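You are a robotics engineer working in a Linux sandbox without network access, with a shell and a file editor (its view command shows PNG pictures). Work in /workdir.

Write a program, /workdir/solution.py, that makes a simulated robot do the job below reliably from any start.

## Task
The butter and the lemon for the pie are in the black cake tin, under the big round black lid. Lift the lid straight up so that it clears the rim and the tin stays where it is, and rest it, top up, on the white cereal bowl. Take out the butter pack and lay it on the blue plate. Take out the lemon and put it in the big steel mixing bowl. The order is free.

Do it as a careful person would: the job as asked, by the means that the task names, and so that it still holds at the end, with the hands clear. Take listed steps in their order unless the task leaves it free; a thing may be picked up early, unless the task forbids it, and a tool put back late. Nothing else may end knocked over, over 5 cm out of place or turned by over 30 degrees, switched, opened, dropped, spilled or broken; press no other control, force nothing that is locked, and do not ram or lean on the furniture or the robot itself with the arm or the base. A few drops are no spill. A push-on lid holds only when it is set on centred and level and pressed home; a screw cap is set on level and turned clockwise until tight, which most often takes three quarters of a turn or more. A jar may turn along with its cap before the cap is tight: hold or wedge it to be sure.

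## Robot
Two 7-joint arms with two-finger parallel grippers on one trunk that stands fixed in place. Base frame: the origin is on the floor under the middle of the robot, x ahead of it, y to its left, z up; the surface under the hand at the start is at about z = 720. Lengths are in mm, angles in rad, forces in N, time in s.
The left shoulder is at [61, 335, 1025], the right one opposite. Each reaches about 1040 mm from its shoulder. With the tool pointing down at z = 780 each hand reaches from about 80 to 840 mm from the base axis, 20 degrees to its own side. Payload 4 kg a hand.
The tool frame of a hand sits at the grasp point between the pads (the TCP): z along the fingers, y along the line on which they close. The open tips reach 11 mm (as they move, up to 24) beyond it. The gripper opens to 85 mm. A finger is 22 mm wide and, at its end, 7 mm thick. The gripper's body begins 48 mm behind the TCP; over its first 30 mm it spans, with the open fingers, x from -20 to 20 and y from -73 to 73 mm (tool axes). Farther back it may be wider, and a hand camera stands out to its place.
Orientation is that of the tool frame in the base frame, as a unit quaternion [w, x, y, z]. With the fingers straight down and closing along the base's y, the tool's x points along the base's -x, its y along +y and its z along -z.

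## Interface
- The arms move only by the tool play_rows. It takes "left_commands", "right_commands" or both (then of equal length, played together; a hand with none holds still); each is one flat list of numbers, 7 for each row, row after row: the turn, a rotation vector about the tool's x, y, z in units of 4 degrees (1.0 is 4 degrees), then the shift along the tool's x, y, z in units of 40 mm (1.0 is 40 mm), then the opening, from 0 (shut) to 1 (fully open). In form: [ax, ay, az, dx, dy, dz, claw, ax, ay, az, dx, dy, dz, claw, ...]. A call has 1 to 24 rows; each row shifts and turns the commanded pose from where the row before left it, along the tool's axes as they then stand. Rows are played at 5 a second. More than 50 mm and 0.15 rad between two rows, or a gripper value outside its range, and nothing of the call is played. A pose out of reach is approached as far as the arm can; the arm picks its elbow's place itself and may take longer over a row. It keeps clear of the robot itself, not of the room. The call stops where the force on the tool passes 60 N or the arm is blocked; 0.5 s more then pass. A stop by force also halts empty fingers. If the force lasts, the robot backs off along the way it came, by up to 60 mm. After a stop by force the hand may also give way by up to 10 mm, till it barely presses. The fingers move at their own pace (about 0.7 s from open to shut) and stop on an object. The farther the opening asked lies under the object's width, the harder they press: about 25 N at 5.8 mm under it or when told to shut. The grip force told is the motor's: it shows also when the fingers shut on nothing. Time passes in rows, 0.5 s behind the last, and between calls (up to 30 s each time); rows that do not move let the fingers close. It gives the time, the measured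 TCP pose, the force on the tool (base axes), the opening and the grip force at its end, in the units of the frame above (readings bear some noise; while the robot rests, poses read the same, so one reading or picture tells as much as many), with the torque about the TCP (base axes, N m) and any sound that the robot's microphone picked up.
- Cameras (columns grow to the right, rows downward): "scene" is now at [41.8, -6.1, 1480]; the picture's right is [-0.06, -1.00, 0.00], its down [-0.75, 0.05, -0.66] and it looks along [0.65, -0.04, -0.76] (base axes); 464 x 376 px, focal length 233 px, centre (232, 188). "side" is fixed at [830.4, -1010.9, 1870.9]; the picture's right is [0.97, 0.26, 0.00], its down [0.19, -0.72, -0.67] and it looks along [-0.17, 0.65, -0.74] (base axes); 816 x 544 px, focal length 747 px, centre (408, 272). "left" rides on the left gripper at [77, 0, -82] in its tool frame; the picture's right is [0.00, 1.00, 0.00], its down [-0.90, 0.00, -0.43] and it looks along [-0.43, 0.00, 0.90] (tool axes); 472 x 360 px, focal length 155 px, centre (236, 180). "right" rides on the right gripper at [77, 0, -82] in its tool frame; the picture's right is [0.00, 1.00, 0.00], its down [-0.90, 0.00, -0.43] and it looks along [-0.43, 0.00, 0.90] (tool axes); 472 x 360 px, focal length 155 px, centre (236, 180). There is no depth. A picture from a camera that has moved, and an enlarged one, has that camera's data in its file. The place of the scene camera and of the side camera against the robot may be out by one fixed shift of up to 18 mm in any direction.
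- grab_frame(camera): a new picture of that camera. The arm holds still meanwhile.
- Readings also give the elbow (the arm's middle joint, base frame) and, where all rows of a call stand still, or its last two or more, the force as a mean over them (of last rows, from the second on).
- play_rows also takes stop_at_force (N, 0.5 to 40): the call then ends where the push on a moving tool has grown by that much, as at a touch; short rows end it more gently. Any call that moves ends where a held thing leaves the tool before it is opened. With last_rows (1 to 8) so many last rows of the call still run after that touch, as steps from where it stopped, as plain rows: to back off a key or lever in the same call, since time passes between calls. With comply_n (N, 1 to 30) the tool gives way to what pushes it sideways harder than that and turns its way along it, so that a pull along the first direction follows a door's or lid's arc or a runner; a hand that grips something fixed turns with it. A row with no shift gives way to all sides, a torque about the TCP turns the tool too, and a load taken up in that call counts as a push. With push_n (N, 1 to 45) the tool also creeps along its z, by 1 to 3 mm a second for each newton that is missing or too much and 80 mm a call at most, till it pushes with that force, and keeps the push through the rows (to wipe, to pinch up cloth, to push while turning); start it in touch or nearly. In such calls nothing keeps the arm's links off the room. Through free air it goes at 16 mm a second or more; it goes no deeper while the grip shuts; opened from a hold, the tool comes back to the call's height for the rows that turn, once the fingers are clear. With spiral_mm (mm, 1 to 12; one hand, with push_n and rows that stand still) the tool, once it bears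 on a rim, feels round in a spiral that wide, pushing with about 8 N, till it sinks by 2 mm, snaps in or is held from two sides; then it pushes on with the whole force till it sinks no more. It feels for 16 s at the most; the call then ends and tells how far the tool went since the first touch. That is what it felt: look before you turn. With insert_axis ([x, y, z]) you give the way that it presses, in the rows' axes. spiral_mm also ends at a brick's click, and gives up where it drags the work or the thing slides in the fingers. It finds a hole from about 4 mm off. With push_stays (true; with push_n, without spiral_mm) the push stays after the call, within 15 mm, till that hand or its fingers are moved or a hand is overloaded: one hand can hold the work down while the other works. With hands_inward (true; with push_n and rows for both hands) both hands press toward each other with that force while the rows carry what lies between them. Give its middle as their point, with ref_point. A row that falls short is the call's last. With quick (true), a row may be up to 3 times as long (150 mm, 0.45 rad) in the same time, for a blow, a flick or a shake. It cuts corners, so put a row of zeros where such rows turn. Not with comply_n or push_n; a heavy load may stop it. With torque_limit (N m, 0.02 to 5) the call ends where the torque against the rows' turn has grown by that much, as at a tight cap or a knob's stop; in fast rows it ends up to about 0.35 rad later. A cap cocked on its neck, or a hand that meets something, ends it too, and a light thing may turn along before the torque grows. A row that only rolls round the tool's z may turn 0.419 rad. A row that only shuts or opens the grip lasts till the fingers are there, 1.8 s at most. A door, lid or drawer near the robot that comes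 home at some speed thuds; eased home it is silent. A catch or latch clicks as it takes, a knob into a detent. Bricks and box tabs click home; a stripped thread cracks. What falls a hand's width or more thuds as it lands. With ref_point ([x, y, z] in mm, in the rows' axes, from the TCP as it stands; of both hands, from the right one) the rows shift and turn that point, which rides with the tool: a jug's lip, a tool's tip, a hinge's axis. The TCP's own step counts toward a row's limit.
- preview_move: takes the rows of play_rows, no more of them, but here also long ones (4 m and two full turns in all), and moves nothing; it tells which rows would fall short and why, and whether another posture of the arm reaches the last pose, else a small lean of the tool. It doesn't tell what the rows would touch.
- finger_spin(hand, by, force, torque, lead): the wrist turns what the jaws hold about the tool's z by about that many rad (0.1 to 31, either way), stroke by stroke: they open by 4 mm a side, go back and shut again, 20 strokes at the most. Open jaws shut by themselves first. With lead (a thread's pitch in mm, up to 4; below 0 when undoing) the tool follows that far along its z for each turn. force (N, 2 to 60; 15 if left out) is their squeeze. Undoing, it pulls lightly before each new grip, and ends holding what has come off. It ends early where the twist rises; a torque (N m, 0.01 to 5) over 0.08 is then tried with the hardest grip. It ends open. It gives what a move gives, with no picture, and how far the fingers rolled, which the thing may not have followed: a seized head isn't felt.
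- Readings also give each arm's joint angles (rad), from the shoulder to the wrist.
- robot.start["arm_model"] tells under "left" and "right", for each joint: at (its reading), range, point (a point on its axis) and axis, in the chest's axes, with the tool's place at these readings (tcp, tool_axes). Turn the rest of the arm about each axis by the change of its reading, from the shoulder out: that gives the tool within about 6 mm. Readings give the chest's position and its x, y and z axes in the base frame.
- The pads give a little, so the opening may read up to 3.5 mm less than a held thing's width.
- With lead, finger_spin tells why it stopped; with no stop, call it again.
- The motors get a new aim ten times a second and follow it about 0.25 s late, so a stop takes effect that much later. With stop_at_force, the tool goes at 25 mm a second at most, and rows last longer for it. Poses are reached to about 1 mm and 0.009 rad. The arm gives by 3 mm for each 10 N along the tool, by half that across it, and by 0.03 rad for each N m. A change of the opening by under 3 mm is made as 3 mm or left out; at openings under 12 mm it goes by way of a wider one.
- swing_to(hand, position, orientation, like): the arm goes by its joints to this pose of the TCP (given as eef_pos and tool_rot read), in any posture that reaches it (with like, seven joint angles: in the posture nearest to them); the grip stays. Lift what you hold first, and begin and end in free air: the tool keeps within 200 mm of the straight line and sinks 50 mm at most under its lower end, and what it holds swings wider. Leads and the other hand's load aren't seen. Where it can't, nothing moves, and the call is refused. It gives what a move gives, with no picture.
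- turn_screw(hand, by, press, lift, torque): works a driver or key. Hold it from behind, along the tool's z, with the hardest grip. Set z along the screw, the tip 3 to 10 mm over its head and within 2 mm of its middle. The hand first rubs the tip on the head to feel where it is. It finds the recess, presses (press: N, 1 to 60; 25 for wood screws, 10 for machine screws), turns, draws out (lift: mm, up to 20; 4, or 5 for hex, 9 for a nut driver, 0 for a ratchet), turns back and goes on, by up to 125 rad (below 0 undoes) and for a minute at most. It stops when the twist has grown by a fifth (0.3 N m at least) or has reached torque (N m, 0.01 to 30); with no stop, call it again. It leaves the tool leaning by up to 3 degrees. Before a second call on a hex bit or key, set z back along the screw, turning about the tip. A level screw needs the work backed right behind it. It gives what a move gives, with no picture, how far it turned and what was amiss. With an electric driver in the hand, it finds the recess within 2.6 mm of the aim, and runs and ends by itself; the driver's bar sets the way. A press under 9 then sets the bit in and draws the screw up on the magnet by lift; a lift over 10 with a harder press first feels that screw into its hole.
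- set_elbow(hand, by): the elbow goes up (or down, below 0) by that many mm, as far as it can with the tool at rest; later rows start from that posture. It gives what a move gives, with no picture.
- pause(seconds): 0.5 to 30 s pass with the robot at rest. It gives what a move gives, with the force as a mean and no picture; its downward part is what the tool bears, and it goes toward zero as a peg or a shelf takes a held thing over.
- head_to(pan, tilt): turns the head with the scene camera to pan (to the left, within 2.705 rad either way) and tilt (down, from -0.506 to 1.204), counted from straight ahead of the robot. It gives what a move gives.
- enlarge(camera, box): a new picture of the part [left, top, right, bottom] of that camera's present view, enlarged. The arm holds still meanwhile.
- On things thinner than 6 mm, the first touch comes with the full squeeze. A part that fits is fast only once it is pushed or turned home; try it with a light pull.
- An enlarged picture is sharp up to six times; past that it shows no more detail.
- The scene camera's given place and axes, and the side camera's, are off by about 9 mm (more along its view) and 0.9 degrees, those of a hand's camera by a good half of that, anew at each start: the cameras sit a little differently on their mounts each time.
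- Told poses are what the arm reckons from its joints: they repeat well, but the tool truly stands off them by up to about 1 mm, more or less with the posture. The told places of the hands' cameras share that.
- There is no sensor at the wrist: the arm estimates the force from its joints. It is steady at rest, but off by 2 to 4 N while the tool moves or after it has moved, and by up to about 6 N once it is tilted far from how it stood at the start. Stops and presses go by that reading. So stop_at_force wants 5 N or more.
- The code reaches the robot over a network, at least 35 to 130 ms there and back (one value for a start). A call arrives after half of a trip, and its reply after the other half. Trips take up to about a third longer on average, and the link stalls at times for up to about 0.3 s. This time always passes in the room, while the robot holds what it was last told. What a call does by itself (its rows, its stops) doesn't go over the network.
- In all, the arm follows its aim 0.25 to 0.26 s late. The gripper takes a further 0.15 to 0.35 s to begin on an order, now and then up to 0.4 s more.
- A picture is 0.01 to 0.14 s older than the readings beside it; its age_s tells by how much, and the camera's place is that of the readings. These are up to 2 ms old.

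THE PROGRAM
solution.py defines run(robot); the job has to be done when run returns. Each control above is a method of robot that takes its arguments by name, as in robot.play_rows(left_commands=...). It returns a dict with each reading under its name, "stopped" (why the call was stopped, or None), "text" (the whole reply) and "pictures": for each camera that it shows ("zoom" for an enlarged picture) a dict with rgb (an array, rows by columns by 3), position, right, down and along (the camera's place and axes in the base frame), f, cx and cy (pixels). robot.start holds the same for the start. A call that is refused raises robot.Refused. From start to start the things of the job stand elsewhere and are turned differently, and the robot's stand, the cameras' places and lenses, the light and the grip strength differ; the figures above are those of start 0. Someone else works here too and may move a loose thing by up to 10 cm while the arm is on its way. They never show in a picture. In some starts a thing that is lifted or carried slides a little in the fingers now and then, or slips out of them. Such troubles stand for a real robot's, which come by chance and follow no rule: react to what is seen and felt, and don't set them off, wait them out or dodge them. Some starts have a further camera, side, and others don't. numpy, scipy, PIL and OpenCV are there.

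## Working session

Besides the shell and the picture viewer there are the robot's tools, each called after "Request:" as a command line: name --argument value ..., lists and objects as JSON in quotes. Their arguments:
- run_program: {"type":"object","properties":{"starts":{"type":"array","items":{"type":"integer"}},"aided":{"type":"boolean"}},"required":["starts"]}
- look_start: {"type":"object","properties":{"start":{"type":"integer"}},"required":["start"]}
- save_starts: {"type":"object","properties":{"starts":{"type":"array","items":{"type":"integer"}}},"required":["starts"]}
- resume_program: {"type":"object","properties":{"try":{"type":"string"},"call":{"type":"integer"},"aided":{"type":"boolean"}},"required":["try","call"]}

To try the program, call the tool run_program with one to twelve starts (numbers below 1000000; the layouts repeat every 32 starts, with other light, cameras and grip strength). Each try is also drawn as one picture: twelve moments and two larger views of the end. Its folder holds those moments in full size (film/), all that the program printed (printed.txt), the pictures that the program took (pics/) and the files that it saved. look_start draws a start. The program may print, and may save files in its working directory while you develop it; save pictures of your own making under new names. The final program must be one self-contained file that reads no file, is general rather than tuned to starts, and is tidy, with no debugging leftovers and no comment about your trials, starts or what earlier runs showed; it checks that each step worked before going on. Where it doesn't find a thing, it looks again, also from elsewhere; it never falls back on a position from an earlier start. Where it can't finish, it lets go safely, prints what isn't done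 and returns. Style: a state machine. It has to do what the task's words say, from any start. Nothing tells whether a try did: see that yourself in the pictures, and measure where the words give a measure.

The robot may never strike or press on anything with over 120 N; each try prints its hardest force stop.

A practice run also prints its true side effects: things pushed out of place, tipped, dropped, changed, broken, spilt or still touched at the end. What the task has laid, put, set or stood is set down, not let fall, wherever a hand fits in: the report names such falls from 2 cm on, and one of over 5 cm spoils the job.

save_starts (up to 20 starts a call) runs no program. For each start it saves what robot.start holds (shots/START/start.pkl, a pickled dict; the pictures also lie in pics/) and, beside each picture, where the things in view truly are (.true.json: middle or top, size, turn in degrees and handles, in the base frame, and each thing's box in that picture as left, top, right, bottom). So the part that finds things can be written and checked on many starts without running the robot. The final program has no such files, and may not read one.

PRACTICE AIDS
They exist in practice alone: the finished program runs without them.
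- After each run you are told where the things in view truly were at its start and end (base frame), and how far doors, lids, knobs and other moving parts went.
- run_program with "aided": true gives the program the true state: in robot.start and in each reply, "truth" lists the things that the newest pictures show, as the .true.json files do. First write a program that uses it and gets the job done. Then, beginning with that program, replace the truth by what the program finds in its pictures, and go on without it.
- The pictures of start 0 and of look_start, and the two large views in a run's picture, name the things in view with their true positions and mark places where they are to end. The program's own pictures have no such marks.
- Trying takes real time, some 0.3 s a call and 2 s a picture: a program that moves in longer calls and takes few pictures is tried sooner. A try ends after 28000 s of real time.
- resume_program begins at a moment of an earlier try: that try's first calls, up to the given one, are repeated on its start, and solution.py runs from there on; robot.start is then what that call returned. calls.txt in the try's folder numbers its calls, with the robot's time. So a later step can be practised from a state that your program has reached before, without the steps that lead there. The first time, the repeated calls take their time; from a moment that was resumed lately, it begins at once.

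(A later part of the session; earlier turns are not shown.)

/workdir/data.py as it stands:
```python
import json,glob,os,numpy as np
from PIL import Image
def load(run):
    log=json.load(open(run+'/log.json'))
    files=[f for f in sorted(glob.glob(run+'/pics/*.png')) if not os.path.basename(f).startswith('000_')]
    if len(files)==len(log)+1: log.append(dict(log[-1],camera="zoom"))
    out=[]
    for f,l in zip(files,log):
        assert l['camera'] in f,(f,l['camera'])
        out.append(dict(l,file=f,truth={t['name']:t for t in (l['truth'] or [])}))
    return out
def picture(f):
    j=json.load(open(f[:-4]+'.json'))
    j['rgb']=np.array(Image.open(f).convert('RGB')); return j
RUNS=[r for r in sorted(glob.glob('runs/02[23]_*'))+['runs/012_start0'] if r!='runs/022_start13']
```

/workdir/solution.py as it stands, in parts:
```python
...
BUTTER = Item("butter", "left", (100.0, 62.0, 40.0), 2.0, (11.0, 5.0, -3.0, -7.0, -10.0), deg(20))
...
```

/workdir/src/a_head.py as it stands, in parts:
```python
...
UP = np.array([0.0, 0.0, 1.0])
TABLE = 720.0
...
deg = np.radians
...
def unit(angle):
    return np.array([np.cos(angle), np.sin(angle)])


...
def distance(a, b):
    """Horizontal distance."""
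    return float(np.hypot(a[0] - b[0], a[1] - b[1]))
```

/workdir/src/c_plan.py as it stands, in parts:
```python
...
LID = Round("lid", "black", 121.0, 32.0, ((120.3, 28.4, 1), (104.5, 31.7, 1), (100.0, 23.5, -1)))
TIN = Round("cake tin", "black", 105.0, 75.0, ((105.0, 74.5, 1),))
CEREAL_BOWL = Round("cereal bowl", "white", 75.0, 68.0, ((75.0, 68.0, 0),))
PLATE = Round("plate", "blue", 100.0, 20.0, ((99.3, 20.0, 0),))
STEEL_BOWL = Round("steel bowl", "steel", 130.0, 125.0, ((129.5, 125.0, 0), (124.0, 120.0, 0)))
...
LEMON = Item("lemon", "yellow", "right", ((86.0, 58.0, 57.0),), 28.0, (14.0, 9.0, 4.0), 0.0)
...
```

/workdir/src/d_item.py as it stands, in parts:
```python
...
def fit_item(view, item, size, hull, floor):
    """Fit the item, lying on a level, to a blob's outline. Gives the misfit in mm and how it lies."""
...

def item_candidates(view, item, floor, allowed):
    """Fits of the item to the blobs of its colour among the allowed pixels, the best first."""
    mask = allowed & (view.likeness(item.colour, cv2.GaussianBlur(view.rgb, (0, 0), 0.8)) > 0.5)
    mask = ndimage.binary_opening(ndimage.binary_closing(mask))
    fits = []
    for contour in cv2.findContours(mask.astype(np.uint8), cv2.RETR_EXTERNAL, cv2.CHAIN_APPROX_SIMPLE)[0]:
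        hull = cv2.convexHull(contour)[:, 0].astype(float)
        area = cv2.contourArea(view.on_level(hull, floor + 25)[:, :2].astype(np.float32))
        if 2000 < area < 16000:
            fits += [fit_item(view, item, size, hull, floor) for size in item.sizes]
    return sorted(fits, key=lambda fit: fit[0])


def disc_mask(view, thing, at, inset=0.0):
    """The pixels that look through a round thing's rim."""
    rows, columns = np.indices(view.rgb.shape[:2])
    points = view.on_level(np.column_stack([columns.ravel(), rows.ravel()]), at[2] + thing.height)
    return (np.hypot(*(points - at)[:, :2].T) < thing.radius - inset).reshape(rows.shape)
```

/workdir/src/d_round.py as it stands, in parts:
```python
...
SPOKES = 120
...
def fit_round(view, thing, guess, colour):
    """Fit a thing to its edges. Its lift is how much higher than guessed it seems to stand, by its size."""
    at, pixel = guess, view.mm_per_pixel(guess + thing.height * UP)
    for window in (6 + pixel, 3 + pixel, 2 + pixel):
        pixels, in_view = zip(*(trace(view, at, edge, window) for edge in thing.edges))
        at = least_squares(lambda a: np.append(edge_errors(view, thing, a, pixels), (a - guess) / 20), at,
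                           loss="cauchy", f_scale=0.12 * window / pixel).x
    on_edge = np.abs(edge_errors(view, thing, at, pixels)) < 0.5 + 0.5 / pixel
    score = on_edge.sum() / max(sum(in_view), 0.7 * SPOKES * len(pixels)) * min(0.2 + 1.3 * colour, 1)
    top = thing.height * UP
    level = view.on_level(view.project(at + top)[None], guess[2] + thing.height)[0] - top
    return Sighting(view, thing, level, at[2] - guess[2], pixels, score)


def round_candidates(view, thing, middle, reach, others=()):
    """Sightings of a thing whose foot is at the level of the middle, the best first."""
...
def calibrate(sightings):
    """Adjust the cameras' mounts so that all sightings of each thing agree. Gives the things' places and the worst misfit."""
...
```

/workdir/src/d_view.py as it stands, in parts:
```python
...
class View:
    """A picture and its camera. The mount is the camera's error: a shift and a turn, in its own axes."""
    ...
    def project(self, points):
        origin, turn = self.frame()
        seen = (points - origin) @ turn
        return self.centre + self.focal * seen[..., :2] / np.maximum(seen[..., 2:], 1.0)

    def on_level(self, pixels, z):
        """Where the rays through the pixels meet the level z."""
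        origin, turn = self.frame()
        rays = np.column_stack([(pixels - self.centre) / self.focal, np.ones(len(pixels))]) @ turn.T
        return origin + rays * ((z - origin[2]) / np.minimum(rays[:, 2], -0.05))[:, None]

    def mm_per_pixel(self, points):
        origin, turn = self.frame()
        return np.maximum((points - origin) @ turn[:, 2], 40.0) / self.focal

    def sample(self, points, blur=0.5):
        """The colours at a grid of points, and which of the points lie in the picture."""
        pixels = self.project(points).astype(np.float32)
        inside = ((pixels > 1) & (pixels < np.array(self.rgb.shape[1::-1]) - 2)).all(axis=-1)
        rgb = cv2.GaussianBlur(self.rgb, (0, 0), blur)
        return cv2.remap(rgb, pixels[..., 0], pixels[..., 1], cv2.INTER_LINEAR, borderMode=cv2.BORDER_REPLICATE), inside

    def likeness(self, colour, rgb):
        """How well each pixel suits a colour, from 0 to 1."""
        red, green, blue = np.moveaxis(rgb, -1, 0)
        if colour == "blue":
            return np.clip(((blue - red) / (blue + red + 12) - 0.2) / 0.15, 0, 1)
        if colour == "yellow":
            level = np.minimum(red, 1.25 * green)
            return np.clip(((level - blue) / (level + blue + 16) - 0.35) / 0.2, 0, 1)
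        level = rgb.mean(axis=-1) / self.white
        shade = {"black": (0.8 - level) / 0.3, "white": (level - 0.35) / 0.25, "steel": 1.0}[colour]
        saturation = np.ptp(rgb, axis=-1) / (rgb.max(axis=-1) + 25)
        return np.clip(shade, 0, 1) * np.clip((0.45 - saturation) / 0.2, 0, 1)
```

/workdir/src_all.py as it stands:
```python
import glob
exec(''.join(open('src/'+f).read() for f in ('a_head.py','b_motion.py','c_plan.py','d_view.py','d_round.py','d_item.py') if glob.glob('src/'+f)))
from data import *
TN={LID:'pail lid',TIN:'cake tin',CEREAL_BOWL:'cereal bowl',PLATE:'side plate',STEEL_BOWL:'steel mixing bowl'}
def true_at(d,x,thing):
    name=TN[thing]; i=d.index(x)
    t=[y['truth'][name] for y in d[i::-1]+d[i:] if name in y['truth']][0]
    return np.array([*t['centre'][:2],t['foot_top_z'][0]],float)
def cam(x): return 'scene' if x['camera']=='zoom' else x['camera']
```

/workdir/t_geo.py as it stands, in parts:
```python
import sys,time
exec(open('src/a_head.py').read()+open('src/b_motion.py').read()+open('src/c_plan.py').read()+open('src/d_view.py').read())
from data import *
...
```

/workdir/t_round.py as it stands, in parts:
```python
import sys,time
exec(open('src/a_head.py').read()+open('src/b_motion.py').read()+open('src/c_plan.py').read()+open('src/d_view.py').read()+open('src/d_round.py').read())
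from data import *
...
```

View /workdir/v/a.png

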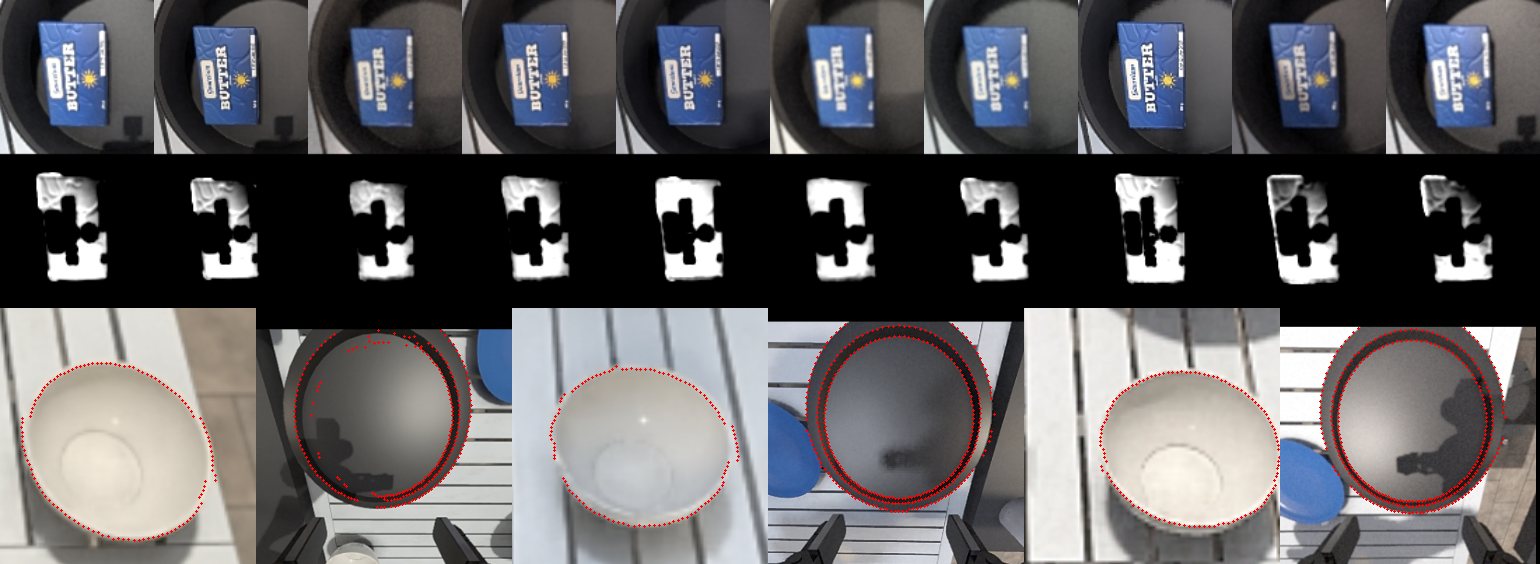

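```bash
cd /workdir && python3 - <<'EOF'
s=open('src/d_item.py').read()
a=s.index('def item_candidates'); b=s.index('def disc_mask')
s=s[:a]+'''def item_candidates(view, item, floor, allowed):
    """Fits of the item to the blobs of its colour among the allowed pixels, the best first."""
    mask = allowed & (view.likeness(item.colour, cv2.GaussianBlur(view.rgb, (0, 0), 0.8)) > 0.5)
    mask = ndimage.binary_opening(mask, np.ones((2, 2)))
    # The butter's print cuts its colour into patches, which are joined here.
    join = 15.0 * view.focal / (view.told_origin[2] - floor) if item is BUTTER else 1.0
    blobs, count = ndimage.label(ndimage.distance_transform_edt(~mask) <= join)
    fits = []
    for blob in range(1, count + 1):
        pixels = np.argwhere(mask & (blobs == blob))[:, ::-1].astype(np.float32)
        if len(pixels) > 30:
            hull = cv2.convexHull(pixels)[:, 0]
            if 2000 < cv2.contourArea(view.on_level(hull, floor + 25)[:, :2].astype(np.float32)) < 20000:
                fits += [fit_item(view, item, size, hull, floor) for size in item.sizes]
    return sorted(fits, key=lambda fit: fit[0])


'''+s[b:]
open('src/d_item.py','w').write(s)
s=open('src/d_round.py').read()
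s=s.replace('for window in (6 + pixel, 3 + pixel, 2 + pixel):','for window in pixel + np.array([9.0, 6.0, 3.0, 2.0]):')
open('src/d_round.py','w').write(s)
s=open('src/d_view.py').read()
s=s.replace("np.clip(((blue - red) / (blue + red + 12) - 0.2) / 0.15, 0, 1)","np.clip(((blue - red) / (blue + red + 30) - 0.1) / 0.14, 0, 1)")
open('src/d_view.py','w').write(s)
EOF
python3 t_cal.py | cut -c1-9,70-; python3 t_item.py 2>&1 | grep -v Warn
```

```text
_start10 00 l  6 || 0.95 b0.88 mis 0.44 0.9 2.0 2.3/-1 0.8/-3 1.5/-3
_start19 54 l-18 || 0.94 b1.00 mis 0.25 1.2 1.3 2.1/-14 1.8/-4 4.6/-8
2_start2 00 l 18 || 0.92 b0.90 mis 0.34 1.2 1.3 1.6/5 3.1/-7 5.5/-7
_start31 00 l 22 || 0.95 b0.93 mis 0.64 1.4 3.1 2.7/-4 2.3/-5 5.0/-10
2_start9 00 l 14 || 0.94 b0.93 mis 0.62 0.9 2.5 3.9/37 4.0/4 5.1/6
3_start1 00 l-32 || 0.91 b1.00 mis 0.57 1.2 3.1 3.4/-10 2.9/-8 0.2/-1
_start11 57 l-17 || 0.94 b0.87 mis 1.30 1.2 1.8 2.7/-13 4.4/-2 4.0/2
_start12 68 l  3 || 0.94 b0.99 mis 0.28 0.8 0.4 0.6/1 4.7/3 2.5/-3
_start13 64 l -9 || 0.97 b0.95 mis 0.40 0.8 3.5 3.5/-11 6.6/-8 9.1/-3
_start14 00 l-19 || 0.95 b0.77 mis 0.39 0.8 2.7 1.4/-19 0.7/-1 4.4/0
_start15 63 l-23 || 0.96 b0.86 mis 1.26 0.9 3.1 2.1/-15 8.4/-7 3.5/-3
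3_start3 48 l -2 || 0.92 b0.94 mis 0.50 1.0 0.6 1.1/-9 3.4/-4 0.5/-1
3_start4 68 l -5 || 0.95 b0.95 mis 0.41 0.7 1.9 2.3/-11 3.3/-3 2.3/2
3_start5 00 l  6 || 0.93 b0.88 mis 2.05 1.4 3.5 3.7/16 5.6/-4 7.4/-6
3_start6 00 l 17 || 0.95 b0.90 mis 0.44 1.2 1.7 2.2/-11 3.8/-3 1.1/1
3_start7 00 l -4 || 0.94 b0.94 mis 0.33 0.9 2.5 3.7/-14 0.7/-0 2.2/-1
3_start8 65 l  3 || 0.98 b0.89 mis 0.39 0.7 1.5 1.2/-11 2.9/-4 6.0/5
2_start0 57 l-10 || 0.96 b0.97 mis 0.98 1.8 2.1 1.6/-12 3.9/1 5.1/-1
('tin view', 'right', 'tin') 16 nan 0 min [ 0.7  1.  -1.8  0. ] med [ 1.1  1.  -0.8  0. ] max [ 3.7  1.  -0.2  0. ]
('tin view', 'right', 'lemon') 16 nan 0 min [0.  1.1 0.  0.4] med [0.6 2.1 0.9 1.7] max [5.6 3.2 2.2 4.6]
('tin view', 'right', 'butter pack') 16 nan 0 min [0.  0.6 0.  0.2] med [1.2 1.8 0.6 1.1] max [2.6 3.3 3.5 2. ]
('hover lemon', 'right', 'tin') 16 nan 0 min [ 0.4  0.8 -1.3  0. ] med [ 1.3  0.9 -0.5  0. ] max [4.5 1.  0.7 0. ]
('hover lemon', 'right', 'lemon') 16 nan 0 min [0.1 1.4 0.3 0.1] med [0.7 2.1 1.5 1.8] max [5.7 5.3 2.6 3.5]
('hover lemon', 'right', 'butter pack') 16 nan 0 min [1.9 1.5 0.  0. ] med [11.9  3.8  0.4  0.2] max [22.2  5.6  3.3  0.8]
('tin view', 'left', 'tin') 16 nan 0 min [ 0.5  0.9 -1.4  0. ] med [ 1.1  0.9 -1.   0. ] max [ 2.1  1.  -0.6  0. ]
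('tin view', 'left', 'butter pack') 16 nan 0 min [0.4 0.7 0.1 0.1] med [2.5 1.4 0.8 1.3] max [4.6 3.1 3.6 3.6]
('hover butter', 'left', 'tin') 32 nan 0 min [ 0.2  0.9 -1.6  0. ] med [ 1.3  0.9 -0.8  0. ] max [ 2.8  0.9 -0.3  0. ]
('hover butter', 'left', 'butter pack') 32 nan 0 min [0.  0.4 0.  0. ] med [1.3 0.8 1.1 0.5] max [2.3 2.5 3.4 1. ]
('shifted', 'left', 'tin') 16 nan 0 min [ 0.3  0.8 -1.4  0. ] med [ 1.3  0.9 -0.9  0. ] max [ 2.1  0.9 -0.6  0. ]
('shifted', 'left', 'butter pack') 16 nan 0 min [0.  0.5 0.  0.1] med [0.7 0.7 1.  0.5] max [1.8 2.6 3.4 0.8]
('open', 'zoom', 'tin') 4 nan 0 min [  1.1   0.7 -16.1   0. ] med [ 1.2  0.8 -5.5  0. ] max [ 2.2  0.9 -2.4  0. ]
('open', 'zoom', 'lemon') 4 nan 0 min [0.5 1.1 1.  0.5] med [2.2 1.4 1.5 4.2] max [ 3.6  1.6  2.4 16.6]
('open', 'zoom', 'butter pack') 4 nan 0 min [0.5 1.5 1.3 1.1] med [1.8 1.8 4.3 4.6] max [  3.3   2.6   5.2 100.7]
```

```bash
cd /workdir && sed -i 's/pixel + np.array(\[9.0, 6.0, 3.0, 2.0\])/pixel + thing.radius * np.array([0.075, 0.05, 0.025, 0.017])/' src/d_round.py && cat > t_dbg.py <<'EOF'
from src_all import *
import pickle
for r in ('runs/023_start5','runs/023_start15','runs/023_start11','runs/012_start0','runs/023_start8'):
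    d=load(r); m={c:np.zeros(6) for c in ('left','right','scene')}; S=[];X=[]
    for y in d:
        if y['tag'] in('calib','lid150','lid29'): S.append(round_candidates(View(y['camera'],picture(y['file']),m[y['camera']]),LID,true_at(d,y,LID),60)[0]); X.append(y)
    pl,_=calibrate(S)
    print(r)
    for s,y in zip(S,X):
        k=round_candidates(s.view,LID,pl[LID],30)[0]; j=json.load(open(y['file'][:-4]+'.json'))
        print('  ',y['tag'],y['camera'],np.round(k.at-pl[LID],1)[:2],round(k.lift,1),'age',j.get('age_s'),end=';')
    print()
EOF
python3 t_dbg.py; head -c 900 runs/023_start5/pics/017_right.json; sed -n 10,24p runs/023_start5/calls.txt | cut -c1-150
```

```text
runs/023_start5
   calib left [-0.3  0.7] -1.0 age 0.042;   calib left [-0.1  0.3] -0.6 age 0.029;   calib left [2.2 1.5] -0.6 age 0.026;   calib right [-0.4 -0.7] -0.4 age 0.046;   calib right [-0.1 -0.2] -0.1 age 0.033;   calib right [ 0.5 -0.2] -0.1 age 0.03;   lid150 left [-0.1 -0.3] 0.8 age 0.046;   lid150 right [-0.1  0.1] 0.3 age 0.038;   lid29 left [ 0.1 -0.4] 0.4 age 0.023;   lid29 right [0. 0.] 0.1 age 0.015;
runs/023_start15
   calib left [-0.2 -0. ] -0.2 age 0.039;   calib left [-0.3  0.1] -1.1 age 0.033;   calib left [-0.1  0.7] -0.4 age 0.027;   calib right [-0.2 -1. ] -0.3 age 0.042;   calib right [0.3 0.1] -0.7 age 0.047;   calib right [1.8 0.3] -0.0 age 0.041;   lid150 left [-0.1 -0.1] -0.1 age 0.038;   lid150 right [-0.1 -0.3] -0.1 age 0.047;   lid29 left [-0.2 -0.4] 0.4 age 0.025;   lid29 right [0.1 0.1] 0.1 age 0.025;
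runs/023_start11
   calib left [-0.1 -0.2] -0.0 age 0.03;   calib left [-0.1  0.2] -0.4 age 0.054;   calib left [-0.9 -0.8] 0.1 age 0.055;   calib right [ 0.1 -0.2] 0.4 age 0.03;   calib right [0.1 0. ] -0.2 age 0.038;   calib right [-0.1  0.4] 0.1 age 0.038;   lid150 left [ 0.2 -0.4] 0.3 age 0.036;   lid150 right [-0.   0.4] 0.1 age 0.038;   lid29 left [ 0.2 -0.2] 0.2 age 0.043;   lid29 right [0.2 0.1] -0.0 age 0.056;
runs/012_start0
   calib left [ 0.3 -0.6] 0.0 age 0.039;   calib left [ 0.1 -0. ] -0.3 age 0.032;   calib left [-0.  -0.7] -0.1 age 0.025;   calib right [0.4 0.3] 0.7 age 0.04;   calib right [-0.4  0.1] 0.1 age 0.046;   calib right [-1.8  0.1] 0.3 age 0.039;   lid150 left [0.1 0.4] -0.3 age 0.037;   lid150 right [-0.   0.6] -0.0 age 0.034;   lid29 left [0.1 0.1] 0.0 age 0.03;   lid29 right [-0.1 -0.2] -0.2 age 0.037;
runs/023_start8
   calib left [0.2 0.1] 0.2 age 0.033;   calib left [ 0.3 -0.2] -0.0 age 0.039;   calib left [ 1.  -0.5] -0.0 age 0.034;   calib right [-0.1  0. ] -0.1 age 0.035;   calib right [-0.5 -0.2] -0.5 age 0.05;   calib right [-1.  -0.6] -0.3 age 0.036;   lid150 left [0.2 0.4] 0.1 age 0.048;   lid150 right [-0.2  0.5] 0.4 age 0.02;   lid29 left [-0.   0.2] -0.1 age 0.026;   lid29 right [0.1 0.6] 0.4 age 0.042;
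{"position": [351.7, 169.0, 1028.8], "right": [1.0, -0.0067, 0.001], "down": [-0.0065, -0.9033, 0.4289], "along": [-0.002, -0.4289, -0.9034], "f": 155.0, "cx": 236.0, "cy": 180.0, "age_s": 0.046}10 11.7 s grab_frame
11 15.1 s play_rows
12 18.3 s play_rows
13 22.5 s play_rows
14 22.6 s grab_frame
15 25.1 s play_rows
16 25.2 s grab_frame
17 27.8 s play_rows
18 27.8 s grab_frame
19 31.4 s play_rows
20 34.8 s play_rows
21 38.4 s play_rows
22 38.4 s grab_frame
23 38.5 s grab_frame
24 40.2 s play_rows
```

```bash
cd /workdir && cat > t_part.py <<'EOF'
from src_all import *
import pickle,collections
M=pickle.load(open('mounts.pkl','rb'))
res=collections.defaultdict(list)
cases={('lifted','zoom'):[CEREAL_BOWL],('over bowl','zoom'):[CEREAL_BOWL],('held butter','left'):[PLATE],('over plate','left'):[PLATE],('butter put','left'):[PLATE],('over steel','right'):[STEEL_BOWL],('lemon put','right'):[STEEL_BOWL],('lifted','left'):[LID],('lifted','right'):[LID],('loose','left'):[LID],('loose','right'):[LID],('placed','right'):[LID],('end','zoom'):[LID,TIN,PLATE,STEEL_BOWL,CEREAL_BOWL]}
for r in RUNS:
    d=load(r)
    for x in d:
        for th in cases.get((x['tag'],x['camera']),[]):
            v=View(cam(x),picture(x['file']),M[r][cam(x)]); at=true_at(d,x,th)
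            c=round_candidates(v,th,at,130); s=c[0]
            good=[k for k in c if distance(k.at,at)<12]; bad=[k for k in c if distance(k.at,at)>=12]
            res[x['tag'],x['camera'],th.name].append((max([k.score for k in good]+[0]),max([k.score for k in bad]+[0]),distance(s.at,at) if good else np.nan,s.lift if good else np.nan))
for k,a in res.items():
    a=np.array(a); print(k,len(a),'true',np.round(np.sort(a[:,0])[[0,1,len(a)//2]],2),'false max %.2f'%a[:,1].max(),'wins',(a[:,0]>a[:,1]).sum(),'err',np.round(np.nanpercentile(a[:,2],[50,100]),1),'lift',np.round(np.nanpercentile(a[:,3],[0,50,100]),1))
for r in RUNS:
    d=load(r); x=d[1]; v=View('scene',picture(x['file']),M[r]['scene'])
    print(r[-7:],[(it.name[0],round(m,1),l.centre[:2].astype(int).tolist()) for it in (LEMON,BUTTER) for m,l in item_candidates(v,it,TABLE,~disc_mask(v,PLATE,true_at(d,x,PLATE),-6))[:2] if m<9],end='; ')
EOF
python3 t_part.py 2>&1 | grep -v -i warn
```

```text
  return _nanquantile_unchecked(
('lifted', 'left', 'lid') 18 true [0.62 0.68 0.77] false max 0.23 wins 18 err [1.7 5. ] lift [-0.2  1.1  4.1]
('lifted', 'right', 'lid') 18 true [0.56 0.59 0.71] false max 0.30 wins 18 err [2.9 5.6] lift [-0.9  1.3  3.3]
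('lifted', 'zoom', 'cereal bowl') 18 true [0.   0.   0.86] false max 0.70 wins 16 err [2.7 8.4] lift [-21.7  -8.6  23.2]
('over bowl', 'zoom', 'cereal bowl') 18 true [0. 0. 0.] false max 0.61 wins 1 err [0.8 0.8] lift [-2.4 -2.4 -2.4]
('loose', 'left', 'lid') 18 true [0.  0.5 0.8] false max 0.16 wins 17 err [1.5 2.6] lift [-0.7 -0.1  0.5]
('loose', 'right', 'lid') 18 true [0.   0.54 0.71] false max 0.24 wins 17 err [1.9 7. ] lift [-1.2  0.4  2. ]
('placed', 'right', 'lid') 17 true [0.86 0.89 0.96] false max 0.35 wins 17 err [1.6 4.2] lift [-0.4  0.1  1.5]
('over steel', 'right', 'steel bowl') 16 true [0.46 0.66 0.76] false max 0.43 wins 16 err [0.9 5.5] lift [-2.3 -0.3  6.4]
('lemon put', 'right', 'steel bowl') 16 true [0.68 0.7  0.78] false max 0.46 wins 16 err [1. 3.] lift [-2.3 -0.2  1.4]
('held butter', 'left', 'plate') 10 true [0.57 0.92 0.96] false max 0.62 wins 10 err [1.3 2.8] lift [-1.9  0.4  2. ]
('over plate', 'left', 'plate') 10 true [0.48 0.57 0.65] false max 0.46 wins 10 err [1.8 3.7] lift [-7.3 -0.5  4.2]
('butter put', 'left', 'plate') 10 true [0.93 0.94 0.98] false max 0.00 wins 10 err [1.4 1.9] lift [-1.7 -0.8 -0.3]
('end', 'zoom', 'lid') 10 true [0.68 0.74 0.8 ] false max 0.45 wins 10 err [2.6 4.3] lift [-0.6  4.9  7.2]
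('end', 'zoom', 'cake tin') 10 true [0.59 0.61 0.75] false max 0.66 wins 10 err [1.4 3.5] lift [-5.1 -3.7  5.1]
('end', 'zoom', 'plate') 10 true [0.89 0.91 0.94] false max 0.75 wins 10 err [3.4 7. ] lift [-9.7 -3.5 -0.4]
('end', 'zoom', 'steel bowl') 10 true [0.71 0.73 0.8 ] false max 0.00 wins 10 err [3.9 8.2] lift [-5.6 -1.5  1.9]
('end', 'zoom', 'cereal bowl') 10 true [0. 0. 0.] false max 0.53 wins 0 err [nan nan] lift [nan nan nan]
start10 []; start19 []; _start2 []; start31 []; _start9 [('b', np.float64(5.4), [1897, 887]), ('b', np.float64(7.4), [1938, 905])]; _start1 []; start11 []; start12 [('b', np.float64(6.9), [1712, 1254])]; start13 []; start14 []; start15 []; _start3 []; _start4 []; _start5 []; _start6 []; _start7 []; _start8 []; _start0 []; 
```

```bash
cd /workdir && cat > t_dbg.py <<'EOF'
from src_all import *
import pickle
M=pickle.load(open('mounts.pkl','rb'))
out=[]
for r in RUNS:
    d=load(r)
    for x in d:
        if x['tag'] in('lifted','over bowl','end') and x['camera']=='zoom':
            v=View(cam(x),picture(x['file']),M[r][cam(x)]); at=true_at(d,x,CEREAL_BOWL)
            s=round_candidates(v,CEREAL_BOWL,at,130)[0]
            if distance(s.at,at)>12: out.append((s.score+(x['tag']=='lifted'),s,at,r,x['tag']))
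out.sort(key=lambda o:-o[0]); ims=[]
for _,s,at,r,tag in out[:10]:
    c=s.view.project(at+68*UP); k=2.2
    A=np.array([[k,0,150-k*c[0]],[0,k,150-k*c[1]]]); im=cv2.warpAffine((255*(s.view.rgb/255)**.7).astype(np.uint8),A,(300,300))
    for p in np.vstack(s.pixels): cv2.circle(im,tuple((A@[*p,1]).round().astype(int).tolist()),1,(255,0,0),-1)
    cv2.putText(im,'%s %s %.2f l%.0f'%(r[-7:],tag,s.score,s.lift),(2,12),0,.45,(255,255,0)); ims.append(im)
Image.fromarray(np.vstack([np.hstack(ims[:5]),np.hstack(ims[5:10])])).save('v/a.png')
EOF
python3 t_dbg.py
```

```text
(no output)
```

View /workdir/v/a.png

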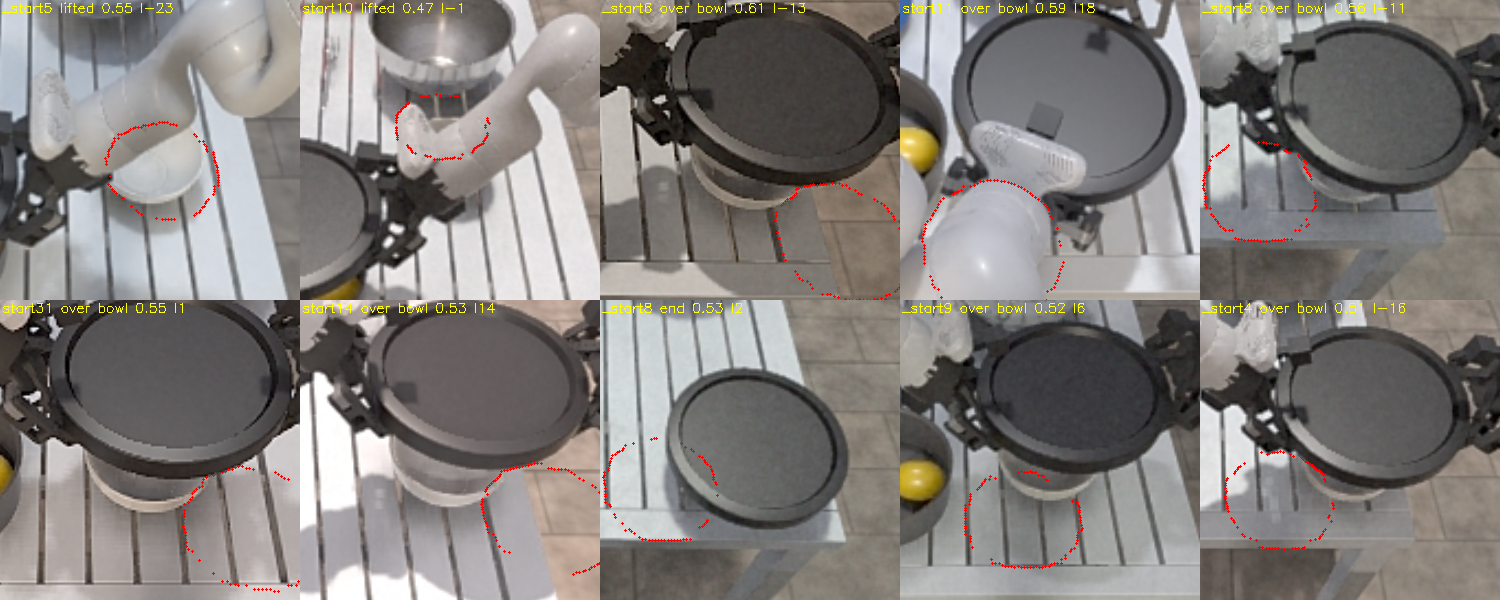

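```bash
cd /workdir && cat > t_score.py <<'EOF'
from src_all import *
import pickle,collections
M=pickle.load(open('mounts.pkl','rb'))
def variants(s):
    v=s.view; top=s.thing.height*UP
    at=v.on_level(v.project(s.at+top)[None],s.at[2]+s.lift+s.thing.height)[0]-top
    px=v.mm_per_pixel(at+top); out=[]; n=0
    for radius,height,shade in s.thing.edges:
        angles, steps = np.linspace(0, 2 * np.pi, SPOKES, endpoint=False), np.linspace(-1, 1, 5)*(0.4*px+0.4)
        points = at + height * UP + (radius + steps[:, None]) * np.column_stack([*unit(angles), 0 * angles])[:, None]
        tang=np.column_stack([*unit(angles+np.pi/2), 0 * angles])[:, None]; rad=np.column_stack([*unit(angles), 0 * angles])[:, None]
        g=lambda dd:(v.sample(points+0.5*px*dd,0.7)[0]-v.sample(points-0.5*px*dd,0.7)[0])
        a,c=g(tang),g(rad); ins=v.sample(points)[1][:,2]
        A=(a**2).mean(-1).mean(-1); C=(c**2).mean(-1).mean(-1)
        if shade: C=C*(shade*c.mean((1,2))>0)
        out.append([ins*(C-K*A)/(C+K*A+fl) if not pos else ins*np.maximum((C-K*A)/(C+K*A+fl),0) for K,fl,pos in VAR]); n+=ins.sum()
    return np.array(out).sum((0,2))/max(n,.7*SPOKES*len(out))
VAR=[(1,1,0),(1,4,0),(3,1,0),(3,1,1),(8,1,1),(8,4,1)]
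res=collections.defaultdict(list)
cases={('survey','zoom'):[CEREAL_BOWL,STEEL_BOWL,LID],('lifted','zoom'):[CEREAL_BOWL],('over bowl','zoom'):[CEREAL_BOWL],('over plate','left'):[PLATE],('over steel','right'):[STEEL_BOWL],('lifted','right'):[LID],('end','zoom'):[TIN,CEREAL_BOWL]}
for r in RUNS:
    d=load(r)
    for x in d:
        for th in cases.get((x['tag'],x['camera']),[]):
            v=View(cam(x),picture(x['file']),M[r][cam(x)]); at=true_at(d,x,th)
            c=round_candidates(v,th,at,130); hidden=x['tag'] in('over bowl','end') and th is CEREAL_BOWL
            c+=round_candidates(v,th,at,200,[(th,at)])[:2]
            z=np.zeros(len(VAR)+1); f=lambda k:np.r_[k.score,variants(k)]
            res[x['tag'],x['camera'],th.name].append((np.max([f(k) for k in c if distance(k.at,at)<12]+[z],0),np.max([f(k) for k in c if distance(k.at,at)>25 and abs(k.lift)<55]+[z],0)))
for k,a in res.items():
    a=np.array(a); t=np.sort(a[:,0],0); print(k); print('   min  ',np.round(t[0],2),'3rd',np.round(t[2],2)); print('   false',np.round(a[:,1].max(0),2),'med',np.round(t[len(t)//2],2))
EOF
python3 t_score.py 2>&1 | grep -v -i warn
```

```text
('survey', 'zoom', 'cereal bowl')
   min   [0.69 0.7  0.65 0.43 0.49 0.3  0.29] 3rd [0.75 0.82 0.8  0.63 0.66 0.52 0.51]
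   false [0.76 0.79 0.74 0.6  0.63 0.48 0.46] med [0.88 0.9  0.89 0.8  0.82 0.68 0.67]
('survey', 'zoom', 'steel bowl')
   min   [0.73 0.69 0.69 0.53 0.64 0.5  0.49] 3rd [0.77 0.75 0.74 0.58 0.66 0.52 0.51]
   false [0.55 0.35 0.3  0.07 0.3  0.17 0.15] med [0.81 0.77 0.77 0.63 0.7  0.59 0.58]
('survey', 'zoom', 'lid')
   min   [0.71 0.49 0.52 0.35 0.57 0.46 0.45] 3rd [0.79 0.55 0.59 0.44 0.63 0.52 0.51]
   false [0.26 0.05 0.07 0.   0.26 0.17 0.16] med [0.84 0.61 0.64 0.5  0.68 0.58 0.56]
('lifted', 'right', 'lid')
   min   [0.56 0.49 0.51 0.4  0.53 0.48 0.46] 3rd [0.62 0.53 0.53 0.45 0.57 0.51 0.49]
   false [0.13 0.04 0.04 0.   0.05 0.03 0.03] med [0.71 0.59 0.58 0.53 0.61 0.56 0.54]
('lifted', 'zoom', 'cereal bowl')
   min   [0. 0. 0. 0. 0. 0. 0.] 3rd [0.68 0.68 0.65 0.43 0.51 0.34 0.32]
   false [0.66 0.66 0.63 0.45 0.56 0.38 0.37] med [0.86 0.87 0.86 0.75 0.77 0.62 0.62]
('over bowl', 'zoom', 'cereal bowl')
   min   [0. 0. 0. 0. 0. 0. 0.] 3rd [0. 0. 0. 0. 0. 0. 0.]
   false [0.61 0.47 0.43 0.24 0.44 0.31 0.29] med [0. 0. 0. 0. 0. 0. 0.]
('over steel', 'right', 'steel bowl')
   min   [0.46 0.48 0.48 0.31 0.48 0.35 0.34] 3rd [0.69 0.52 0.52 0.35 0.52 0.44 0.43]
   false [0.45 0.36 0.33 0.12 0.29 0.17 0.17] med [0.76 0.64 0.64 0.49 0.62 0.52 0.51]
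('over plate', 'left', 'plate')
   min   [0.48 0.31 0.31 0.08 0.36 0.25 0.24] 3rd [0.59 0.41 0.4  0.17 0.42 0.34 0.33]
   false [0.48 0.38 0.36 0.12 0.34 0.22 0.21] med [0.65 0.46 0.47 0.28 0.49 0.42 0.42]
('end', 'zoom', 'cake tin')
   min   [0.59 0.31 0.38 0.17 0.5  0.43 0.43] 3rd [0.7  0.42 0.47 0.26 0.53 0.47 0.46]
   false [0.66 0.6  0.6  0.43 0.59 0.45 0.44] med [0.75 0.45 0.52 0.34 0.6  0.52 0.52]
('end', 'zoom', 'cereal bowl')
   min   [0. 0. 0. 0. 0. 0. 0.] 3rd [0. 0. 0. 0. 0. 0. 0.]
   false [0.54 0.42 0.4  0.22 0.39 0.26 0.25] med [0. 0. 0. 0. 0. 0. 0.]
```

```bash
cd /workdir && cat > t_dbg.py <<'EOF'
from src_all import *
import pickle
M=pickle.load(open('mounts.pkl','rb'))
out=[]
for r in RUNS:
    d=load(r); x=d[1]
    v=View(cam(x),picture(x['file']),M[r][cam(x)]); at=true_at(d,x,CEREAL_BOWL)
    c=round_candidates(v,CEREAL_BOWL,at,130)+round_candidates(v,CEREAL_BOWL,np.array([650,50,720.]),500,[(CEREAL_BOWL,at)])
    c=[k for k in c if distance(k.at,at)>25]
    if c: s=max(c,key=lambda k:k.score); out.append((s.score,s,c[0].score,r))
out.sort(key=lambda o:-o[0]); ims=[]
for _,s,at,r in out[:10]:
    c=s.view.project(s.at+68*UP); k=2.2
    A=np.array([[k,0,120-k*c[0]],[0,k,120-k*c[1]]]); im=cv2.warpAffine((255*(s.view.rgb/255)**.8).astype(np.uint8),A,(240,240))
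    for p in np.vstack(s.pixels)[::2]: cv2.circle(im,tuple((A@[*p,1]).round().astype(int).tolist()),1,(255,0,0),-1)
    cv2.putText(im,'%s %.2f l%.0f'%(r[-7:],s.score,s.lift),(2,12),0,.45,(255,255,0)); ims.append(im)
Image.fromarray(np.vstack([np.hstack(ims[:5]),np.hstack(ims[5:10])])).save('v/a.png')
EOF
python3 t_dbg.py
```

```text
(no output)
```

View /workdir/v/a.png

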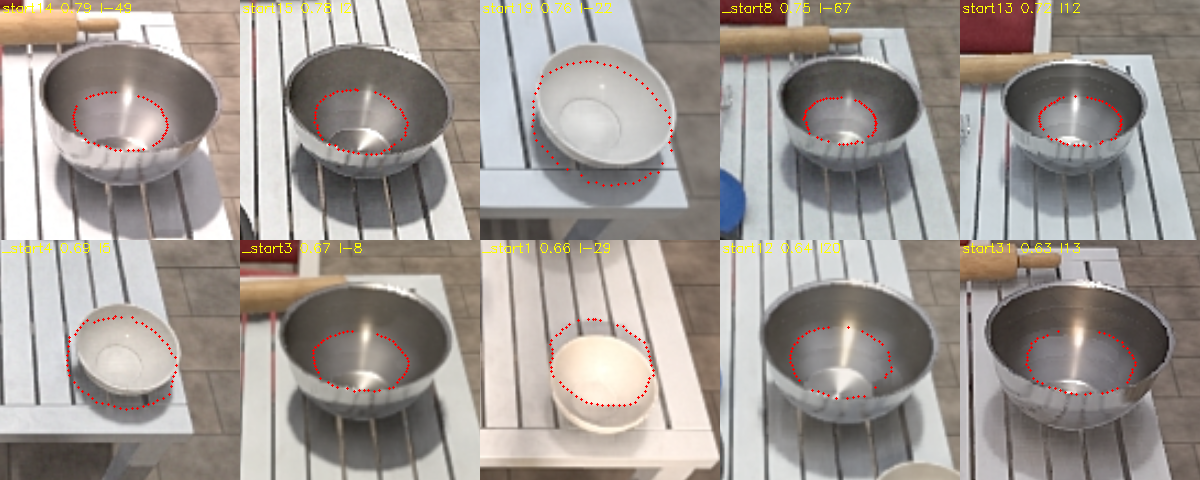

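```bash
cd /workdir && cat > src/d_round.py <<'EOF'

# ---------------------------------------------------------------- finding round things

GRID = 2.5
SPOKES = deg(np.arange(0, 360, 3))
OUTWARD = np.column_stack([*unit(SPOKES), 0 * SPOKES])
# A sighting's lift is how much higher than assumed the thing seems to stand, going by its size.
Sighting = namedtuple("Sighting", "view thing at lift pixels score")


def ring_map(view, thing, edge, middle, reach):
    """Places about the middle, and for each how round the picture is there and how well its colour suits."""
    radius, height, _ = edge
    border, half = int(radius / GRID) + 4, int(reach / GRID)
    steps = GRID * np.arange(-half - border, half + border + 1)
    grid = middle + np.stack(np.broadcast_arrays(steps[:, None], steps[None, :], height), axis=-1)
    rgb, inside = view.sample(grid, max(0.5, 0.5 * GRID / view.mm_per_pixel(middle)))
    along_x, along_y = np.gradient(cv2.GaussianBlur(np.log(rgb + 25), (0, 0), 0.7), axis=(0, 1))
    slope = along_x + 1j * along_y
    grain = inside * (slope ** 2).sum(axis=-1) / ((np.abs(slope) ** 2).sum(axis=-1) + 0.0005)
    steps = GRID * np.arange(-border, border + 1)
    offset = steps[:, None] + 1j * steps[None, :]
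    ring, disc = np.exp(-0.5 * ((np.abs(offset) - radius) / GRID) ** 2), 1.0 * (np.abs(offset) < 0.9 * radius)

    def average(image, weights):
        def summed(values, factors):
            return signal.fftconvolve(values, factors / np.abs(weights).sum(), mode="valid").real
        return summed(image, weights) / np.maximum(summed(inside, np.abs(weights)), 0.7)

    return (grid[border:-border, border:-border] - height * UP,
            average(grain, ring * np.exp(-2j * np.angle(offset))),
            average(inside * view.likeness(thing.colour, rgb), disc))


def trace(view, at, edge, window):
    """The pixels of an edge, sought within a window about its expected place."""
    radius, height, shade = edge
    steps = np.linspace(-window, window, 41)
    points = at + height * UP + (radius + steps[:, None]) * OUTWARD[:, None]
    rgb, inside = view.sample(points)
    rgb = ndimage.gaussian_filter(rgb, (0.7, 1, 0), mode=("wrap", "nearest", "nearest"))
    around, across = np.gradient(rgb, radius * SPOKES, steps, axis=(0, 1))
    strength = shade * across.mean(axis=-1) if shade else np.sqrt((across ** 2).mean(axis=-1))
    peak = np.argmax(strength * np.exp(-0.5 * (steps / window) ** 2), axis=1)
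    found = np.arange(len(SPOKES)), peak
    clear = (inside[found] & (np.abs(steps[peak]) < window) & (strength[found] * view.mm_per_pixel(points[found]) > 0.8)
             & (strength[found] ** 2 > 4 * (around[found] ** 2).mean(axis=-1)))
    return view.project(points[found][clear])


def edge_errors(view, thing, at, pixels):
    """How many pixels each traced point lies off its edge, if the thing stands at that place."""
    errors = []
    for (radius, height, _), traced in zip(thing.edges, pixels):
        points = view.on_level(traced, at[2] + height)
        errors.append((np.hypot(*(points - at)[:, :2].T) - radius) / view.mm_per_pixel(points))
    return np.concatenate(errors)


def roundness(view, at, edge):
    """How well the picture's lines run along an edge: 1 all the way round, 0 by chance."""
    ring = at + edge[1] * UP + edge[0] * OUTWARD
    probes = np.stack([OUTWARD, -OUTWARD, np.cross(UP, OUTWARD), np.cross(OUTWARD, UP)])
    rgb, inside = view.sample(ring + 0.5 * view.mm_per_pixel(ring)[:, None] * probes, 0.7)
    across, around = ((rgb[0::2] - rgb[1::2]) ** 2).mean(axis=-1)
    return (inside[0] * (across - around) / (across + around + 1)).mean() / max(inside[0].mean(), 0.7)


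def fit_round(view, thing, guess, colour):
    """Fit a thing to its edges, starting from a guessed place."""
    top = thing.height * UP
    at, pixel = guess, view.mm_per_pixel(guess + top)
    for window in pixel + thing.radius * np.array([0.075, 0.05, 0.025, 0.017]):
        pixels = [trace(view, at, edge, window) for edge in thing.edges]
        at = least_squares(lambda a: np.append(edge_errors(view, thing, a, pixels), (a - guess) / 20), at,
                           loss="cauchy", f_scale=0.12 * window / pixel).x
    score = np.mean([roundness(view, at, edge) for edge in thing.edges]) * min(0.2 + 1.3 * colour, 1)
    on_level = view.on_level(view.project(at + top)[None], guess[2] + thing.height)[0] - top
    return Sighting(view, thing, on_level, at[2] - guess[2], pixels, score)


def find_round(view, thing, middle, reach, others=(), least=0.55):
    """The best sighting of a thing within reach of the middle and on its level, clear of the others; or None."""
    maps = [ring_map(view, thing, edge, middle, reach) for edge in thing.edges]
    places, _, colour = maps[0]
    scores = np.mean([ring_scores for _, ring_scores, _ in maps], axis=0) * (0.2 + colour)
    for other, at in others:
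        scores[np.linalg.norm((places - at)[..., :2], axis=-1) < 0.7 * (thing.radius + other.radius)] = -1
    sightings = []
    for _ in range(4):
        best = np.unravel_index(np.argmax(scores), scores.shape)
        if scores[best] > 0.05:
            sightings.append(fit_round(view, thing, places[best], colour[best]))
        scores[np.linalg.norm(places - places[best], axis=-1) < 10] = -1
    plausible = [s for s in sightings
                 if s.score > least and abs(s.lift) < 10 + 0.06 * np.linalg.norm(s.at - view.told_origin)]
    return max(plausible, key=lambda sighting: sighting.score, default=None)


def adjust_mounts(sightings):
    """Adjust the cameras' mounts till the sightings agree. Gives the things' places and the worst misfit in mm."""
    mounts = {s.view.camera: s.view.mount for s in sightings}
    places = {s.thing: s.at.copy() for s in sightings}
    spread = np.concatenate([np.repeat((12.0, 0.011) if camera == "scene" else (4.0, 0.007), 3) for camera in mounts])

    def errors(values):
        for mount, value in zip(mounts.values(), (values[:len(spread)] * spread).reshape(-1, 6)):
            mount[:] = value
        for at, value in zip(places.values(), values[len(spread):].reshape(-1, 2)):
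            at[:2] = value
        return [edge_errors(s.view, s.thing, places[s.thing], s.pixels) for s in sightings]

    values = np.concatenate([0 * spread] + [at[:2] for at in places.values()])
    for scale in (3.0, 0.5):
        values = least_squares(lambda v: np.concatenate(errors(v) + [np.repeat(v[:len(spread)] / 4, 16)]), values,
                               loss="cauchy", f_scale=scale).x
    return places, max(np.median(np.abs(e)) * s.view.mm_per_pixel(s.at) for s, e in zip(sightings, errors(values)))

EOF
cat > t_part.py <<'EOF'
from src_all import *
import pickle,collections
M=pickle.load(open('mounts.pkl','rb'))
res=collections.defaultdict(list)
cases={('survey','zoom'):[LID,PLATE,STEEL_BOWL,CEREAL_BOWL],('calib','left'):[LID],('lid29','left'):[LID],('lifted','zoom'):[CEREAL_BOWL],('over bowl','zoom'):[CEREAL_BOWL],('over plate','left'):[PLATE],('over steel','right'):[STEEL_BOWL],('lemon put','right'):[STEEL_BOWL],('lifted','right'):[LID],('loose','right'):[LID],('hover butter','left'):[TIN],('hover lemon','right'):[TIN],('end','zoom'):[LID,TIN,PLATE,STEEL_BOWL,CEREAL_BOWL]}
for r in RUNS:
    d=load(r)
    for x in d:
        for th in cases.get((x['tag'],x['camera']),[]):
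            v=View(cam(x),picture(x['file']),M[r][cam(x)]*(x['tag'] not in('survey','calib'))); at=true_at(d,x,th)
            oth=[(o,true_at(d,x,o)) for o in (STEEL_BOWL,PLATE) if o is not th]
            s=find_round(v,th,at,130,oth,0); f=find_round(v,th,at,200,oth+[(th,at)],0)
            ok=s and distance(s.at,at)<(12 if x['tag'] not in('survey','calib') else 55)
            res[x['tag'],x['camera'],th.name].append((s.score if ok else 0,max(f.score if f else 0,s.score if s and not ok else 0)))
for k,a in res.items():
    a=np.array(a); print(k,len(a),'true',np.round(np.sort(a[:,0])[[0,1,2,len(a)//2]],2),'false',np.round(np.sort(a[:,1])[-2:],2))
EOF
python3 t_part.py 2>&1 | grep -v -i warn
```

```text
('survey', 'zoom', 'lid') 18 true [0.79 0.79 0.8  0.83] false [0.19 0.25]
('survey', 'zoom', 'plate') 18 true [0.48 0.55 0.65 0.78] false [0.11 0.14]
('survey', 'zoom', 'steel bowl') 18 true [0.   0.67 0.73 0.77] false [0.31 0.77]
('survey', 'zoom', 'cereal bowl') 18 true [0.63 0.73 0.74 0.89] false [0.42 0.45]
('calib', 'left', 'lid') 54 true [0.89 0.9  0.9  0.94] false [0.21 0.23]
('lid29', 'left', 'lid') 18 true [0.72 0.81 0.82 0.87] false [0.15 0.16]
('lifted', 'right', 'lid') 18 true [0.56 0.58 0.61 0.73] false [0.04 0.05]
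('lifted', 'zoom', 'cereal bowl') 18 true [0.   0.   0.64 0.85] false [0.43 0.52]
('over bowl', 'zoom', 'cereal bowl') 18 true [0. 0. 0. 0.] false [0.42 0.47]
('loose', 'right', 'lid') 18 true [0.   0.48 0.53 0.7 ] false [0.04 0.26]
('hover lemon', 'right', 'cake tin') 16 true [0.75 0.78 0.82 0.87] false [0.35 0.36]
('over steel', 'right', 'steel bowl') 16 true [0.47 0.49 0.52 0.63] false [0.26 0.29]
('lemon put', 'right', 'steel bowl') 16 true [0.51 0.56 0.56 0.61] false [0.26 0.32]
('hover butter', 'left', 'cake tin') 32 true [0.61 0.62 0.71 0.76] false [0.32 0.35]
('over plate', 'left', 'plate') 10 true [0.3  0.37 0.4  0.48] false [0.34 0.35]
('end', 'zoom', 'lid') 10 true [0.8  0.8  0.83 0.86] false [0.28 0.3 ]
('end', 'zoom', 'cake tin') 10 true [0.62 0.79 0.8  0.85] false [0.28 0.29]
('end', 'zoom', 'plate') 10 true [0.8  0.82 0.82 0.85] false [0.18 0.2 ]
('end', 'zoom', 'steel bowl') 10 true [0.71 0.75 0.76 0.79] false [0.33 0.38]
('end', 'zoom', 'cereal bowl') 10 true [0. 0. 0. 0.] false [0.4  0.41]
```

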